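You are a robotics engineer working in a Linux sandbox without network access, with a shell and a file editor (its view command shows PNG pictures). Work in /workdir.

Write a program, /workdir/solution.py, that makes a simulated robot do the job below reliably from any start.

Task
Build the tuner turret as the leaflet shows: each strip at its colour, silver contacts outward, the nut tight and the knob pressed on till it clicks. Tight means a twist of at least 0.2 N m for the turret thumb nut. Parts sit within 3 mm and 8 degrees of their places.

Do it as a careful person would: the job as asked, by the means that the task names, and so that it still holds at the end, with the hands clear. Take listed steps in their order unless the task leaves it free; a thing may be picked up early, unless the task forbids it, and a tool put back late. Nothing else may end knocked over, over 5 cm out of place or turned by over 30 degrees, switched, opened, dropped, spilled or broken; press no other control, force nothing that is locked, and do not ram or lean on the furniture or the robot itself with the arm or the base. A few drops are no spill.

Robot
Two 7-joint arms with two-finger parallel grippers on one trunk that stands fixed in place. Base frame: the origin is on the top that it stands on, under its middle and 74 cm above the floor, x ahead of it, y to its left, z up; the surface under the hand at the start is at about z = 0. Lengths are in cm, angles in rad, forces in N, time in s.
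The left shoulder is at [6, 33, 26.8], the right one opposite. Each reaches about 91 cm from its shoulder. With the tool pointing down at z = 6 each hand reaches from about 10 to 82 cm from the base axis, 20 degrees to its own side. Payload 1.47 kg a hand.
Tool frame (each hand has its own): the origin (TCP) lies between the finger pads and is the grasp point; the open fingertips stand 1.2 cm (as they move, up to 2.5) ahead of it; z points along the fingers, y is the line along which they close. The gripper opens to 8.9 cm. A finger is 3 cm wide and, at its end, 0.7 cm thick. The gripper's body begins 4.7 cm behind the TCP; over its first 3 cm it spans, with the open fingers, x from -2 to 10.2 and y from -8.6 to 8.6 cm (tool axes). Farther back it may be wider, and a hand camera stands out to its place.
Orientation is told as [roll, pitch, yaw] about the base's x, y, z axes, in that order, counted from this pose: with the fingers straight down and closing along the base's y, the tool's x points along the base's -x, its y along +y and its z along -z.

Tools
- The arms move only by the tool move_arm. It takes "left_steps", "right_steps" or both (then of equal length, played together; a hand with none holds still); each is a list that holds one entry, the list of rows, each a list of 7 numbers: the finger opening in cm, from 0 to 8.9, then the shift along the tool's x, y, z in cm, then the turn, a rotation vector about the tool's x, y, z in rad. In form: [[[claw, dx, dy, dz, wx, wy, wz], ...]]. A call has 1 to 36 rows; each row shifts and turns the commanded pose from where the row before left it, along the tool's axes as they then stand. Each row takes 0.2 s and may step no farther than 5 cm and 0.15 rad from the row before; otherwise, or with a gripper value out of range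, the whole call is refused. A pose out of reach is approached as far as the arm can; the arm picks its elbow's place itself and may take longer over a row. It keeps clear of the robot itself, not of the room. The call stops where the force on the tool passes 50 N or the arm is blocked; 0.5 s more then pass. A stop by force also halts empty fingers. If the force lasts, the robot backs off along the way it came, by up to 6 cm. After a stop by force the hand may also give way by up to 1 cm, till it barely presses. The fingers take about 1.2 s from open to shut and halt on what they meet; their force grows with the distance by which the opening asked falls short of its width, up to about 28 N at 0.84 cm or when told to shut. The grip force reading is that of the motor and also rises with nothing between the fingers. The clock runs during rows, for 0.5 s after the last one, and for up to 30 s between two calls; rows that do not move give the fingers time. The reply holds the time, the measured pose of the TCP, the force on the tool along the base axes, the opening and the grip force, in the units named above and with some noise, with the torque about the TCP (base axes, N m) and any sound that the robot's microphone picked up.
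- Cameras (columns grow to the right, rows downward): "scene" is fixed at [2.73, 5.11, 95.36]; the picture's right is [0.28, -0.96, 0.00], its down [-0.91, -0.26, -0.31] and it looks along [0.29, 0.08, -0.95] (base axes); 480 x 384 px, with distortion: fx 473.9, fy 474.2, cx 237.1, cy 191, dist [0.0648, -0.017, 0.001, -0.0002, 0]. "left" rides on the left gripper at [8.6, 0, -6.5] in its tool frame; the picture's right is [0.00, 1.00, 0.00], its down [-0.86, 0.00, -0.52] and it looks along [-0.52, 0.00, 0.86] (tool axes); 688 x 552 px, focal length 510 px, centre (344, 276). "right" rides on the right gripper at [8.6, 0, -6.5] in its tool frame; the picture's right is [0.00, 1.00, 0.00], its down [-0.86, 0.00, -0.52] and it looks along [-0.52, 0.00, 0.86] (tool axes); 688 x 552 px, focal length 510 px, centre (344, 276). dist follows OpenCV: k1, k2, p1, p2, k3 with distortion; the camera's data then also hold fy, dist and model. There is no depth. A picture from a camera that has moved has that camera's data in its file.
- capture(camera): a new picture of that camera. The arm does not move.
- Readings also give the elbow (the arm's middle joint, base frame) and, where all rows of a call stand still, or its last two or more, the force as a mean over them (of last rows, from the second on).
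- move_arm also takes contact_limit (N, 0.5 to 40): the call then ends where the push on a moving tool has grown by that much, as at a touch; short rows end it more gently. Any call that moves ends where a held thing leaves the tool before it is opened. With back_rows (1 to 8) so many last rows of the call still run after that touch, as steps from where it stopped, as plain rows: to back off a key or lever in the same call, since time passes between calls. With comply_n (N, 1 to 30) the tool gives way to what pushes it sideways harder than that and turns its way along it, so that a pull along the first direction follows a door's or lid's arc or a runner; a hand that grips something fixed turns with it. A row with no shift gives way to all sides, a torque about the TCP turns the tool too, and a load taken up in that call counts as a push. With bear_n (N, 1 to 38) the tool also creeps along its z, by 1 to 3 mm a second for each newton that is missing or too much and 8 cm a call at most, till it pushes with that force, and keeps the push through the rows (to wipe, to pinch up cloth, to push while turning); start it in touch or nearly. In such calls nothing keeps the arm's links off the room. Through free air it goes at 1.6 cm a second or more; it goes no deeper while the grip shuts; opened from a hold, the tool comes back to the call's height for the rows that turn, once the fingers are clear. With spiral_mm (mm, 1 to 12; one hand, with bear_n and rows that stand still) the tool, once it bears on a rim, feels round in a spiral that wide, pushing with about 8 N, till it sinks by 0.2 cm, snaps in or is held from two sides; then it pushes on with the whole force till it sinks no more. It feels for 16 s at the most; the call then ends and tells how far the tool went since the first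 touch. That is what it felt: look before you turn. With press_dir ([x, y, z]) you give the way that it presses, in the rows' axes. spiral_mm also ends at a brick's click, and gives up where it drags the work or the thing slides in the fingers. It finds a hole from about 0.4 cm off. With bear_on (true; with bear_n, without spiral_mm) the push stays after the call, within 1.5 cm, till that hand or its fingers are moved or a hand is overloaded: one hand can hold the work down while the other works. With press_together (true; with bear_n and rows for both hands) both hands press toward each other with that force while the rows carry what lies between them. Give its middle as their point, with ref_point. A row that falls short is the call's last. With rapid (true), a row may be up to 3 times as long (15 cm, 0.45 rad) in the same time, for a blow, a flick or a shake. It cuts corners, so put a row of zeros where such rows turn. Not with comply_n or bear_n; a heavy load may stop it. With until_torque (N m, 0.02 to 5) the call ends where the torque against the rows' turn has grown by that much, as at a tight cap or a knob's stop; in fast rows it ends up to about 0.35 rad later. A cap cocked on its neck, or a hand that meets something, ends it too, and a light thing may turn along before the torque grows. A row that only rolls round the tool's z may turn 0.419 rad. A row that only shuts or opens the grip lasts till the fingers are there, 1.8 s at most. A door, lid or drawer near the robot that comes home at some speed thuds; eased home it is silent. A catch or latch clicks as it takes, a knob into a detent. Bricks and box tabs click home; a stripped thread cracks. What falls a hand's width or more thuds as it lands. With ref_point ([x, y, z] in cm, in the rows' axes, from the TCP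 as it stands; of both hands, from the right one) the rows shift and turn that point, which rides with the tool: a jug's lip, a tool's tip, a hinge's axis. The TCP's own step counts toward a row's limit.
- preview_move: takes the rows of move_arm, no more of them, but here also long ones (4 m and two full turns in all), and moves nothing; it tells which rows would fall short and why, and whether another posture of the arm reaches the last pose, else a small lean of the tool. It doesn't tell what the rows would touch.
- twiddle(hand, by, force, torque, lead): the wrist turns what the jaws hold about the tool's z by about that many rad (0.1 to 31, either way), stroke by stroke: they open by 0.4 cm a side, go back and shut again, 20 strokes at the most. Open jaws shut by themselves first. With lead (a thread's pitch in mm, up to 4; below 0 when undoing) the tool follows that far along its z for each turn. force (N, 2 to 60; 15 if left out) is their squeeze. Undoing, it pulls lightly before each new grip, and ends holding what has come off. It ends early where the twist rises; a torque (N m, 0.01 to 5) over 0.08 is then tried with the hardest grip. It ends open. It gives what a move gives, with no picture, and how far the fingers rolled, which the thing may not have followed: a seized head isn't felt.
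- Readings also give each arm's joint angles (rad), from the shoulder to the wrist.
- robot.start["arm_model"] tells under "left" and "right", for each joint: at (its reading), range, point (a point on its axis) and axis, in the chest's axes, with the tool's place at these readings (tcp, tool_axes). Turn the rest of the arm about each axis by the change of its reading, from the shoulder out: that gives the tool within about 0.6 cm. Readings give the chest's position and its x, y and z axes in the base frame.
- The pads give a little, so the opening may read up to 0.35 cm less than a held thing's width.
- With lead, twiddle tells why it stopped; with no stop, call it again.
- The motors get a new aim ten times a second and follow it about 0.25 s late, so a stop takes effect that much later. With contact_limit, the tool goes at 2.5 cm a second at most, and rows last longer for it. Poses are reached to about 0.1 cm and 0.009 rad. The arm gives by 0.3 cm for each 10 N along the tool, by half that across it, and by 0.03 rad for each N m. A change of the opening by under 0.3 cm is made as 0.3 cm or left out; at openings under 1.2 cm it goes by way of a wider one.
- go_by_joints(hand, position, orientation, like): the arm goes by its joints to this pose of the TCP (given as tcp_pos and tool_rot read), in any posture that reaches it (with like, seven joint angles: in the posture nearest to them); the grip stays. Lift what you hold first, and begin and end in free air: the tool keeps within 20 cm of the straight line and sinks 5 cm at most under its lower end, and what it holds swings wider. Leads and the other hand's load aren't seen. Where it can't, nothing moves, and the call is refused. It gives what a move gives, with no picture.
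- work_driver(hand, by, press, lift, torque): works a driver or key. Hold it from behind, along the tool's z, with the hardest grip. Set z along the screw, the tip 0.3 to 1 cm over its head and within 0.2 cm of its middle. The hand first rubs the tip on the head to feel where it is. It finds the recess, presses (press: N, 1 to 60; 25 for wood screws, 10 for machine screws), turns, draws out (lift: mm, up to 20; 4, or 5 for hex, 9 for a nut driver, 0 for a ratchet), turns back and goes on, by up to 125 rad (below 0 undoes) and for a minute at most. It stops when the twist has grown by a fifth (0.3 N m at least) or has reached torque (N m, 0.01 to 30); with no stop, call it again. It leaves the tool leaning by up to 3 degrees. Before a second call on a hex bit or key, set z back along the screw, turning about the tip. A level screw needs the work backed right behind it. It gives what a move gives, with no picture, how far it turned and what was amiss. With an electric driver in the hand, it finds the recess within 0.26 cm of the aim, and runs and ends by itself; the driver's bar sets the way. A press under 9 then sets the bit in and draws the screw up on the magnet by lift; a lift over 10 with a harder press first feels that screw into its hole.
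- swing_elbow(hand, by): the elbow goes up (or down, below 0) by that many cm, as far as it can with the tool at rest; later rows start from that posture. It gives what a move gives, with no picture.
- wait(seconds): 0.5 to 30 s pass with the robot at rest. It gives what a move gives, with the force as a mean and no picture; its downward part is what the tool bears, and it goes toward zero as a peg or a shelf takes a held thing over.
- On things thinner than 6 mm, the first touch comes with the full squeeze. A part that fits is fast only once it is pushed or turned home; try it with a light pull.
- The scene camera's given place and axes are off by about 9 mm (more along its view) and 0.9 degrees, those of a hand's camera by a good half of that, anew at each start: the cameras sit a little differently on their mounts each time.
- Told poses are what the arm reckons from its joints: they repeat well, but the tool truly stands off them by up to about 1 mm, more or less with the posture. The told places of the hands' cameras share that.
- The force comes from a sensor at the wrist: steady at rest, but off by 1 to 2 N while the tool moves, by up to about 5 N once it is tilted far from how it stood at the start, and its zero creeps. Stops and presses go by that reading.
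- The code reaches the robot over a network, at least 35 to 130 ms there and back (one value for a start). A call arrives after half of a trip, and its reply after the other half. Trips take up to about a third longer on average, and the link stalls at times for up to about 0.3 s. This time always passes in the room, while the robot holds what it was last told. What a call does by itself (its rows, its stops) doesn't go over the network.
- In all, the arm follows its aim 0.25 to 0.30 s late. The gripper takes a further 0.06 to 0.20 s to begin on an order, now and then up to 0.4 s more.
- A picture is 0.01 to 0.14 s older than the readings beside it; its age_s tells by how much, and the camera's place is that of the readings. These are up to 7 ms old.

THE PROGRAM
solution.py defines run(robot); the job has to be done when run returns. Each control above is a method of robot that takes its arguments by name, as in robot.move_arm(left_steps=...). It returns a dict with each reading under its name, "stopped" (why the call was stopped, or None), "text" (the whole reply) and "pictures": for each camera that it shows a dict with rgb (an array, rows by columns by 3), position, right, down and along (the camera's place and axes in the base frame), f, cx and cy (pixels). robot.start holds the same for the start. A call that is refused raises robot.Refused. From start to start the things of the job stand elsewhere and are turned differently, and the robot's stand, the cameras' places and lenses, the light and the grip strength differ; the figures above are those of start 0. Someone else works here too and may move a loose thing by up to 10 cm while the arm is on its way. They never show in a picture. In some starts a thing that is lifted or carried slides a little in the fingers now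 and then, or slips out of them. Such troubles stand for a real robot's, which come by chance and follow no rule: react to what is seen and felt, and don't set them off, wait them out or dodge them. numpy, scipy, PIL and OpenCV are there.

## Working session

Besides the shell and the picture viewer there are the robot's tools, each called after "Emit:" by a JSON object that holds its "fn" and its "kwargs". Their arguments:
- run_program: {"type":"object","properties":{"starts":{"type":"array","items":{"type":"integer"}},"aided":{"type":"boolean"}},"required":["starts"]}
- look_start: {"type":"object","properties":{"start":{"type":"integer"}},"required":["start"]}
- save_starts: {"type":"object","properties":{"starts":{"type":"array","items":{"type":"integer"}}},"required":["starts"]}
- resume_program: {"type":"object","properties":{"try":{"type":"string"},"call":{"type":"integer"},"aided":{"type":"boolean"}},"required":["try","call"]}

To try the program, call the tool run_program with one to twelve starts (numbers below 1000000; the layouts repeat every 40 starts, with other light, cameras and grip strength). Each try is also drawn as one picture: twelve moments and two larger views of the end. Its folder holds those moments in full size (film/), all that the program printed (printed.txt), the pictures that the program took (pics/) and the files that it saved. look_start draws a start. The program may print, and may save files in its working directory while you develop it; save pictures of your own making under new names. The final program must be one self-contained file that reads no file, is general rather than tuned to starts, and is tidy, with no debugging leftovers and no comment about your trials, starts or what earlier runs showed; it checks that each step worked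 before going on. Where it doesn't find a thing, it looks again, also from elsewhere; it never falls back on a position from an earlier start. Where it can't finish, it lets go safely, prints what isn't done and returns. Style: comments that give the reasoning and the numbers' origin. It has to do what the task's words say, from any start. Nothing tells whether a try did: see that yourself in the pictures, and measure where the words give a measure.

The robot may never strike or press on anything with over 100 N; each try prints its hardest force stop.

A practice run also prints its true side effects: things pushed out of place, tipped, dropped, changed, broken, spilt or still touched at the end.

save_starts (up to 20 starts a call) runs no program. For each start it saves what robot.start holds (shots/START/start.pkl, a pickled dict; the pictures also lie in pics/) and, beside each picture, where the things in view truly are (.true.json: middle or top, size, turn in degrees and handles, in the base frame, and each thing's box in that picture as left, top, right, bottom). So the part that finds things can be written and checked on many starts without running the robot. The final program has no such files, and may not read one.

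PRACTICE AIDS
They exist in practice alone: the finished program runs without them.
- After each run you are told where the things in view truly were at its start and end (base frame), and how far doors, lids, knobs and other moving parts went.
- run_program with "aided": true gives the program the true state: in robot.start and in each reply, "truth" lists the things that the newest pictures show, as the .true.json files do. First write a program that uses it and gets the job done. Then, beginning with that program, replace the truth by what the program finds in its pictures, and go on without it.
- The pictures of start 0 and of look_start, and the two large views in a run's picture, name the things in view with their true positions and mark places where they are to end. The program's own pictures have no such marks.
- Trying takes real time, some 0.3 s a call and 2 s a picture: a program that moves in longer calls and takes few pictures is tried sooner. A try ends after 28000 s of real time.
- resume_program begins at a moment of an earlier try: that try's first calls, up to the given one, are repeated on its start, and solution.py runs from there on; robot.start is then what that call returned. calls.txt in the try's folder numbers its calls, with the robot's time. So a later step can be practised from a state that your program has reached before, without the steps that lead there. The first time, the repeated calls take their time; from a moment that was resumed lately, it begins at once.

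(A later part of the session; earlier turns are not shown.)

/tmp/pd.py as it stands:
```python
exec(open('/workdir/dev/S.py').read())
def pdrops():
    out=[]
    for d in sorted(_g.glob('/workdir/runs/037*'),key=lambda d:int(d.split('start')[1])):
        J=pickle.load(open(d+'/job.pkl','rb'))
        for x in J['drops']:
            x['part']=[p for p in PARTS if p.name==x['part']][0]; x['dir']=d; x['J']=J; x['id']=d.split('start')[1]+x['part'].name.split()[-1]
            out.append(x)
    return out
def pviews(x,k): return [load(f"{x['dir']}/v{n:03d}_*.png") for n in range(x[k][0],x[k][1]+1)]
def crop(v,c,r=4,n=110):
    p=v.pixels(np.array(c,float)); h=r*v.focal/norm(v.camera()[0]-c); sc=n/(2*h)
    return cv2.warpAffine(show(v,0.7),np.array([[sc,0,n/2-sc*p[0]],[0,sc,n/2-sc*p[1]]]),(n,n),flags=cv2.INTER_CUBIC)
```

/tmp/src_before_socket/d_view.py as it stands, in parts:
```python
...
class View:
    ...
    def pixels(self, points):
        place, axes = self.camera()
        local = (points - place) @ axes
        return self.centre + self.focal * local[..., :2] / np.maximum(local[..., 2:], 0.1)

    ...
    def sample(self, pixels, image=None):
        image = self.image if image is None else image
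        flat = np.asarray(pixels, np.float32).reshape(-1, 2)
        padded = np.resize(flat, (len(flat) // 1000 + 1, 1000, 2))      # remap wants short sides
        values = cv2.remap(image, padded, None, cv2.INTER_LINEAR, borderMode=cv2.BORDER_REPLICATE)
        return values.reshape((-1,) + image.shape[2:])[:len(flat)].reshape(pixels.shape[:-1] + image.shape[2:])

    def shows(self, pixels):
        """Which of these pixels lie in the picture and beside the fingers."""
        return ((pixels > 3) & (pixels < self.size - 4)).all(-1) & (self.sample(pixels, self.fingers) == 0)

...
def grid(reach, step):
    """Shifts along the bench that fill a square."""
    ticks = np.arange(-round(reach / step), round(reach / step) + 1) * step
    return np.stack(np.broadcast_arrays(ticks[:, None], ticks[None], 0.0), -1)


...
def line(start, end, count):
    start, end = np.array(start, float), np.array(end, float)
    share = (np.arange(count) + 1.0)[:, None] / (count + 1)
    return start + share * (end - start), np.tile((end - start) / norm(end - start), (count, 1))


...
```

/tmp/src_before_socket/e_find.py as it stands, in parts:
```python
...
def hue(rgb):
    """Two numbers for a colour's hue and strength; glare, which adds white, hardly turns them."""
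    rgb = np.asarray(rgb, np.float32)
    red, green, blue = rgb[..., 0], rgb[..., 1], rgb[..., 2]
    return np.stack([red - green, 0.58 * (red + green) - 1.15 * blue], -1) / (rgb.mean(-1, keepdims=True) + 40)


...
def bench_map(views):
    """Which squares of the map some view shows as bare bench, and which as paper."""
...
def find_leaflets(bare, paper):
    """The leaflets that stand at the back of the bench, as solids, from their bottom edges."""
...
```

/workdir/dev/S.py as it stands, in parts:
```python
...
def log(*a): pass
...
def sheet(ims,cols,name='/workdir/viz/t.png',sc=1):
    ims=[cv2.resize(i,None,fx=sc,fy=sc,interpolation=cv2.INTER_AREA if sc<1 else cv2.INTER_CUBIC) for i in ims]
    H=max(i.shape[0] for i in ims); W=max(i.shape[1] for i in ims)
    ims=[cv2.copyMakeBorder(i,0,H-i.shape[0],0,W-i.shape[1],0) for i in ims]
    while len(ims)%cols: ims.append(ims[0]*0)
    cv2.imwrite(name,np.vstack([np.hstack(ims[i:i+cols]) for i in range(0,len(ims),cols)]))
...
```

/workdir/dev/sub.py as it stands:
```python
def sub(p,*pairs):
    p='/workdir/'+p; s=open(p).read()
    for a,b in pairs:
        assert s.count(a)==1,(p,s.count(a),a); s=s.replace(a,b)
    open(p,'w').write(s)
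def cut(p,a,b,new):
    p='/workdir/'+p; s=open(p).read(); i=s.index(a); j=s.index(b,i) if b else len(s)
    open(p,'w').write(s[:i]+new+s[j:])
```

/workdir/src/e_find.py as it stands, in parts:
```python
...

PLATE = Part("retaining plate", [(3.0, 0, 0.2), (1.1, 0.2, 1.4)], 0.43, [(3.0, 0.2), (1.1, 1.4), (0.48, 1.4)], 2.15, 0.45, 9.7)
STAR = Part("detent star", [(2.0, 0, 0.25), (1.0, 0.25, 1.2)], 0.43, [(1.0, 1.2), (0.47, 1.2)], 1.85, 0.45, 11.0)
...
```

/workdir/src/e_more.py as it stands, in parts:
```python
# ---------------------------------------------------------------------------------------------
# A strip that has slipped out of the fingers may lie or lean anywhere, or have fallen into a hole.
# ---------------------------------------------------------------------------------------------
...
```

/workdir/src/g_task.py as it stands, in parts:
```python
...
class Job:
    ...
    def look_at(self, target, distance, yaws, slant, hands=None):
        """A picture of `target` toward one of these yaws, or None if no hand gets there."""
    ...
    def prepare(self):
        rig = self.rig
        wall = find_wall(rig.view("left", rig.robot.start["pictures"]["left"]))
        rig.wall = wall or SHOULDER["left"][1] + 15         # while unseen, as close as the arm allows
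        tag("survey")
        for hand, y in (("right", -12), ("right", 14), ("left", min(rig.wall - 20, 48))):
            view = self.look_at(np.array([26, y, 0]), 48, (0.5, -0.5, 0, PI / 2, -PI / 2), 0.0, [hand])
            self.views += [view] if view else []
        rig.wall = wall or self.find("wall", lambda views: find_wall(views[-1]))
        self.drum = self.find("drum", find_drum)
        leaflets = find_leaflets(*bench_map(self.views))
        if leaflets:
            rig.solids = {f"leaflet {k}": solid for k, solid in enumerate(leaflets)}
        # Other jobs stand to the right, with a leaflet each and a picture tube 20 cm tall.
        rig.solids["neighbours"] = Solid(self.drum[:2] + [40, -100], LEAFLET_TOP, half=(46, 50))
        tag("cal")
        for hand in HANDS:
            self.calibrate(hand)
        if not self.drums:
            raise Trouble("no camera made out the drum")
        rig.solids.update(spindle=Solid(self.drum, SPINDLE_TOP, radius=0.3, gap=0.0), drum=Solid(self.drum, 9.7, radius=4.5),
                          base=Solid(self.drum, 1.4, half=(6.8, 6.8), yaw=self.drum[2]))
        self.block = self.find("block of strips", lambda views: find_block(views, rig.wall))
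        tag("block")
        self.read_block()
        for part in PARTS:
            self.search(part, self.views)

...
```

View /workdir/viz/t.png

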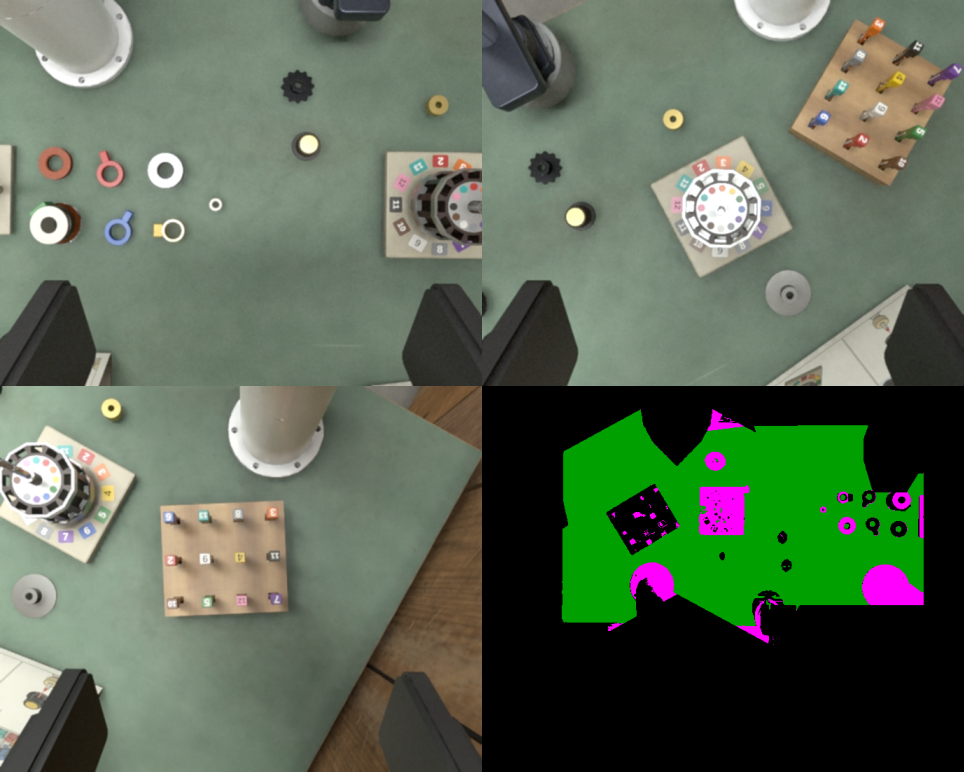

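```bash
cd /workdir && python - <<'E'
exec(open('dev/sub.py').read())
sub('src/g_task.py',("""        leaflets = find_leaflets(*bench_map(self.views))
""","""        # The leaflet stands behind the drum, where the fingers may have hidden its edge so far.
        self.views += filter(None, [self.look_at(np.array([42, self.drum[1], 0]), 45, (0.0, 0.5, -0.5), 0.35)])
        leaflets = find_leaflets(*bench_map(self.views))
        log("leaflets", [(s.place, s.half, s.axes[1, 0].round(2)) for s in leaflets])
"""))
E
cat > /tmp/a.py <<'E'
exec(open('/tmp/pd.py').read())
D=pdrops(); ims=[]
for x in D:
    t=x['truth']; vs=pviews(x,'close')
    if not t or not vs: print('skip',x['id'],t and t['centre'],len(vs)); continue
    c=np.array(t['centre']); 
    row=[crop(v,c,3.6,96) for v in vs[:2]]
    while len(row)<2: row.append(row[0]*0)
    im=np.hstack(row); cv2.putText(im,f"{x['id']} z{c[2]} t{t['tilt']}",(2,10),0,0.36,(0,255,255),1); ims.append(im)
print(len(ims)); sheet(ims,6)
E
python /tmp/a.py
```

```text
skip 3knob None 3
skip 5knob None 3
skip 6knob None 3
skip 8nut [-40.5, -64.0, -72.7] 0
skip 8knob None 3
skip 9nut None 3
skip 9knob None 3
skip 10knob None 3
skip 11knob None 3
skip 12knob None 3
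49
```

View /workdir/viz/t.png

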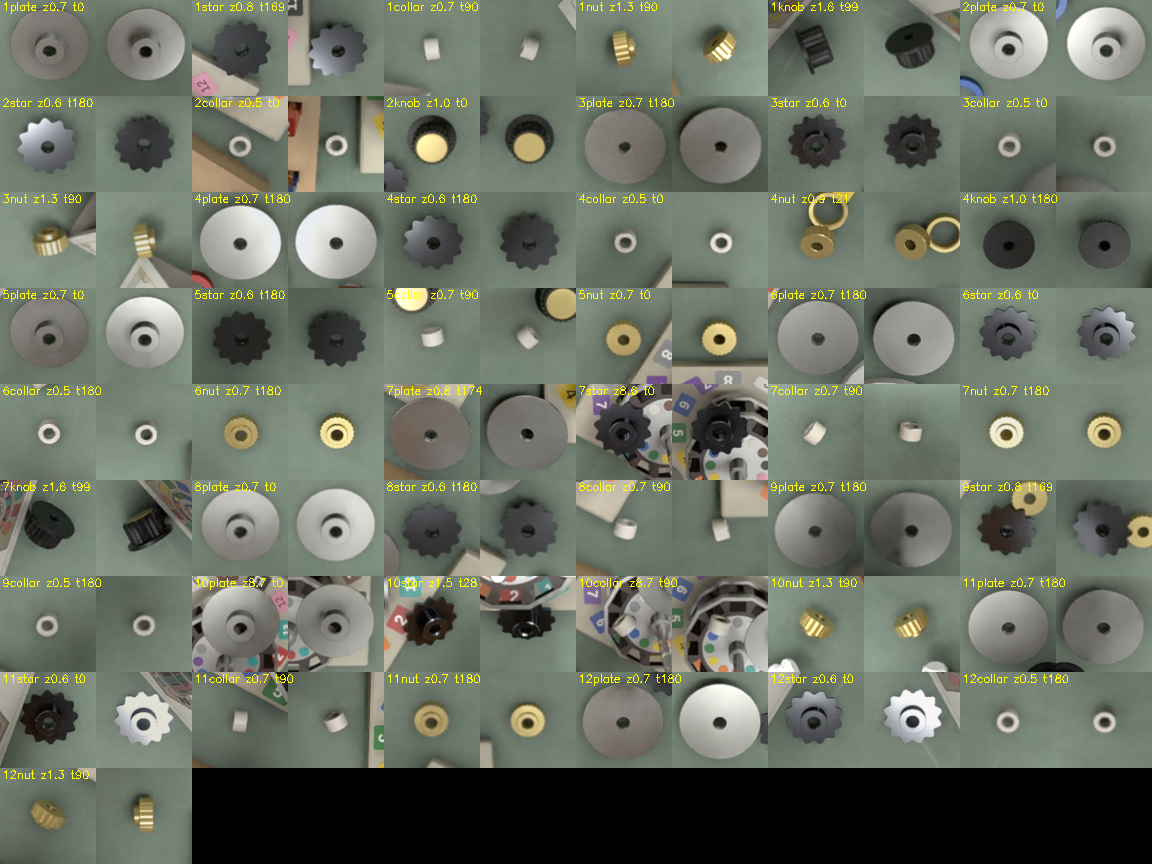

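```bash
cd /workdir && for d in runs/036*; do grep -h "^DROP\|^LIES" $d/log.txt | paste - - | sed 's/drum.*\[\(.*\)\]/D \1/' | awk -v d=${d##*start} '{$1="";print d,$0}' | sed 's/retaining //;s/detent //;s/nylon //;s/thumb //;s/LIES//' | cut -c1-110; done; grep -h "SETBACK.*slipped" runs/0[23]*/log.txt | grep -v strip | wc -l; grep -B1 "SETBACK.*slipped" runs/02[0-9]*/log.txt runs/03[018]*/log.txt | grep SETBACK | sed 's/runs.//;s/.log.txt:SETBACK the//;s/slipped out of the fingers//' | grep -v strip | head -30
```

```text
40  plate h 17.6 0.25 [38.53 8.74 17.9 ]  ([38.4, 8.5, 0.7], 0) D 26.99 8. 3.13
40  star h 17.6 0.71 [31.26 2.82 17.76]  ([31.6, 2.7, 2.0], 0) D 26.99 8. 3.13
40  collar h 16.6 0 [27.5 -4.39 16.57]  ([27.4, -4.4, 0.5], 0) D 26.99 8. 3.13
40  nut h 17.6 0.96 [32.49 -6.9 18.46]  ([38.7, -11.0, 1.3], 90) D 26.99 8. 3.13
40  knob h 17.6 0.77 [25.35 3.92 18.12]  None D 26.99 8. 3.13
48  plate h 17.6 0.93 [36.72 -8.53 17.84]  ([36.1, -8.0, 0.7], 0) D 26.99 7.97 3.13
48  star h 17.6 0.52 [33.7 3.78 17.87]  ([37.3, 3.8, 0.6], 180) D 26.99 7.97 3.13
48  collar h 17.6 0.69 [31.72 2.24 18.53]  ([38.7, -7.9, 0.7], 90) D 26.99 7.97 3.13
48  nut h 17.6 0.53 [28.19 -1.76 18.29]  ([13.0, -12.3, 1.3], 90) D 26.99 7.97 3.13
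50  plate h 7.2 0 [ 23.77 -19.96 7.15]  ([23.7, -20.2, 0.7], 0) D 21.99 3. 3.15
50  star h 8.4 0 [24.46 -9.51 8.37]  ([24.6, -9.5, 0.6], 0) D 21.99 3. 3.15
50  collar h 11.0 0 [ 28.24 -26.63 10.98]  ([28.3, -26.8, 0.5], 0) D 21.99 3. 3.15
50  nut h 10.1 0 [10.95 -5.1 10.09]  ([10.4, 1.8, 0.7], 180) D 21.99 3. 3.15
50  knob h 17.6 0.34 [ 9.18 -12.17 19.94]  None D 21.99 3. 3.15
54  plate h 12.3 0 [21.82 -5.02 12.26]  ([21.8, -5.2, 0.7], 0) D 26.98 7.99 3.13
54  star h 17.6 0.33 [33.62 -2.47 17.44]  ([33.7, -2.5, 0.6], 0) D 26.98 7.99 3.13
54  collar h 17.6 0.3 [39.12 -3.52 17.6 ]  ([39.6, -6.2, 0.5], 0) D 26.98 7.99 3.13
54  nut h 14.0 0 [11.85 6.53 13.99]  ([11.9, 6.6, 0.7], 0) D 26.98 7.99 3.13
54  knob h 17.6 0.78 [24.43 -2.32 17.97]  None D 26.98 7.99 3.13
56  plate h 17.6 0.85 [20.94 1.95 17.98]  ([10.3, 0.6, 0.7], 0) D 21.99 3. 3.15
56  star h 17.6 0.49 [ 35.82 -11.78 18.72]  ([35.9, -11.3, 0.6], 0) D 21.99 3. 3.15
56  collar h 17.6 0.65 [24.46 -0.96 18.06]  ([25.6, -8.2, 0.5], 180) D 21.99 3. 3.15
56  nut h 12.8 0 [18.93 -7.48 12.76]  ([8.5, -12.7, 0.7], 180) D 21.99 3. 3.15
56  knob h 17.6 0.82 [19.56 -7.3 20.67]  None D 21.99 3. 3.15
57  plate h 17.6 0.51 [31.04 -6.07 17.9 ]  ([31.1, -6.0, 0.7], 0) D 21.99 2.97 3.14
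57  star h 17.6 0.68 [26.64 2.7 18.25]  ([36.9, 4.6, 0.6], 180) D 21.99 2.97 3.14
57  collar h 17.6 0.87 [20.4 4.47 17.9 ]  ([20.6, 4.4, 10.4], 0) D 21.99 2.97 3.14
57  nut h 9.7 0 [ 8.91 -13.03 9.64]  ([9.0, -13.1, 0.7], 0) D 21.99 2.97 3.14
57  knob h 15.8 0 [ 15.95 -21.15 15.88]  None D 21.99 2.97 3.14
58  plate h 17.6 0.29 [ 32.98 -11.74 18.33]  ([32.8, -12.2, 0.7], 0) D 27.06 7.94 3.14
58  star h 17.6 0.56 [32.19 5.97 17.76]  ([37.8, 0.9, 0.6], 180) D 27.06 7.94 3.14
58  collar h 17.6 0.39 [39.01 1.98 17.94]  ([38.9, 2.1, 1.7], 0) D 27.06 7.94 3.14
58  nut h 17.6 0.16 [22.49 -6.28 18.01]  ([22.4, -6.2, 0.7], 0) D 27.06 7.94 3.14
58  knob h 17.6 0.95 [11.17 -7.83 17.59]  ([11.3, -7.8, 1.0], 0) D 27.06 7.94 3.14
59  plate h 10.7 0 [ 32.85 -11.01 10.76]  ([32.9, -11.0, 0.7], 0) D 26.98 8.06 3.14
59  star h 17.6 0.57 [32.43 3.36 17.71]  ([32.4, 3.9, 2.0], 0) D 26.98 8.06 3.14
59  collar h 17.6 0.4 [29.23 -9.15 19.56]  ([29.2, -9.1, 0.5], 0) D 26.98 8.06 3.14
59  nut h 12.3 0 [16.05 11.54 12.29]  ([16.0, 11.6, 0.7], 0) D 26.98 8.06 3.14
59  knob h 11.5 0 [15.09 -5.51 11.41]  ([15.2, -5.6, 1.0], 0) D 26.98 8.06 3.14
60  plate h 11.7 0 [ 29.69 -17.39 11.6 ]  ([29.5, -17.5, 0.7], 0) D 22. 3. 3.15
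60  star h 17.6 0.32 [30.36 3.13 17.99]  ([30.5, 3.3, 1.3], 22) D 22. 3. 3.15
60  collar h 8.5 0 [12.38 -4.22 8.52]  ([12.9, -4.6, 0.5], 0) D 22. 3. 3.15
60  nut h 17.6 0.69 [21.83 -0.66 18.38]  ([19.0, -16.3, 0.7], 0) D 22. 3. 3.15
60  knob h 17.6 0.57 [30.45 -8.37 19.3 ]  None D 22. 3. 3.15
89  plate h 17.6 0.23 [26.79 4.66 17.73]  ([26.8, 4.5, 0.7], 0) D 27.06 17.94 3.16
89  star h 17.6 0.98 [27.64 17.12 18.04]  ([29.1, 4.3, 0.6], 0) D 27.06 17.94 3.16
89  collar h 13.2 0 [34.97 -5.21 13.32]  ([37.3, -9.4, 0.5], 0) D 27.06 17.94 3.16
89  nut h 6.7 0 [15.94 18.65 6.8 ]  ([16.0, 18.7, 0.7], 0) D 27.06 17.94 3.16
89  knob h 11.2 0 [ 6.71 10.27 11.25]  None D 27.06 17.94 3.16
60
021_start22 retaining plate 
023_start69 retaining plate  [37.41  7.36 11.34]
023_start78 retaining plate  [28.14  5.86  9.98]
029_start43 detent star  [36.61 -5.61 14.73]
029_start44 detent star  [20.1   6.29 16.1 ]
031_start84 knob  [32.05 12.78 18.02]
031_start88 detent star  [40.28 -1.9  17.91]
038_start100 detent star  [34.74  2.3  17.85]
038_start109 retaining plate  [22.   13.03 18.04]
038_start110 thumb nut  [16.24 -6.61 16.  ]
```

```bash
cd /workdir && cp -r src /tmp/src_before_parts && cat > /tmp/a.py <<'E'
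exec(open('/tmp/pd.py').read())
D=pdrops(); acc={}
for x in D:
    t=x['truth']; vs=pviews(x,'close')
    if not t or not vs or t['centre'][2]>3: continue
    c=np.array(t['centre'])
    for v in vs:
        P=grid(0.75*x['part'].radius*(1 if t['tilt'] in(0,180) else .6),0.08).reshape(-1,3); px=v.pixels(P+c); ok=v.shows(px)&(v.sample(px,v.bench)<.5)
        acc.setdefault(x['part'].name,[]).append(v.sample(px)[ok])
for n,a in acc.items():
    a=np.vstack(a); b=a.mean(1); print(n)
    for lo,hi in ((2,10),(10,30),(30,50),(50,70),(70,90),(90,98)):
        m=(b>=np.percentile(b,lo))&(b<=np.percentile(b,hi)); print('  ',lo,hi,a[m].mean(0).round(),hue(a[m]).mean(0),hue(a[m]).std(0))
ims=[]
for x in D:
    if x['id'] in('7nut','6nut','1nut','12nut','4knob','1knob','7knob','2knob'):
        for v in pviews(x,'close')[:2]:
            im=crop(v,x['truth']['centre'],2.5,250); cv2.line(im,(10,240),(60,240),(0,255,255),1); ims.append(im)
sheet(ims,4,sc=0.9)
E
python /tmp/a.py
```

```text
retaining plate
   2 10 [49. 48. 43.] [0.02 0.08] [0.03 0.03]
   10 30 [76. 73. 68.] [0.02 0.08] [0.02 0.02]
   30 50 [96. 94. 89.] [0.01 0.06] [0.01 0.01]
   50 70 [128. 128. 121.] [0.   0.06] [0.01 0.01]
   70 90 [173. 173. 165.] [0.   0.06] [0.01 0.02]
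   90 98 [207. 208. 200.] [-0.    0.04] [0.01 0.03]
detent star
   2 10 [10.  8.  6.] [0.03 0.07] [0.06 0.06]
   10 30 [18. 16. 14.] [0.03 0.06] [0.05 0.06]
   30 50 [24. 23. 23.] [0.01 0.01] [0.03 0.03]
   50 70 [33. 33. 34.] [-0.01 -0.02] [0.01 0.02]
   70 90 [58. 60. 64.] [-0.02 -0.04] [0.01 0.02]
   90 98 [142. 145. 148.] [-0.02 -0.03] [0.01 0.05]
nylon collar
   2 10 [36. 35. 28.] [0.01 0.12] [0.03 0.03]
   10 30 [71. 69. 60.] [0.01 0.11] [0.02 0.02]
   30 50 [124. 120. 109.] [0.02 0.1 ] [0.01 0.01]
   50 70 [154. 149. 137.] [0.03 0.1 ] [0.01 0.01]
   70 90 [179. 174. 161.] [0.03 0.09] [0.01 0.01]
   90 98 [200. 194. 180.] [0.03 0.1 ] [0.01 0.01]
thumb nut
   2 10 [30. 25.  9.] [0.09 0.35] [0.05 0.1 ]
   10 30 [85. 72. 36.] [0.13 0.48] [0.05 0.08]
   30 50 [132. 112.  61.] [0.14 0.5 ] [0.03 0.06]
   50 70 [163. 142.  83.] [0.13 0.48] [0.03 0.06]
   70 90 [201. 181. 115.] [0.1  0.44] [0.04 0.1 ]
   90 98 [228. 212. 151.] [0.07 0.35] [0.05 0.15]
knob
   2 10 [7. 7. 6.] [0.   0.03] [0.03 0.03]
   10 30 [13. 13. 12.] [-0.01  0.04] [0.03 0.02]
   30 50 [21. 21. 20.] [0.   0.04] [0.02 0.03]
   50 70 [41. 40. 36.] [0.01 0.06] [0.03 0.09]
   70 90 [109. 100.  74.] [0.06 0.23] [0.07 0.23]
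   90 98 [232. 205. 122.] [0.12 0.5 ] [0.02 0.03]
```

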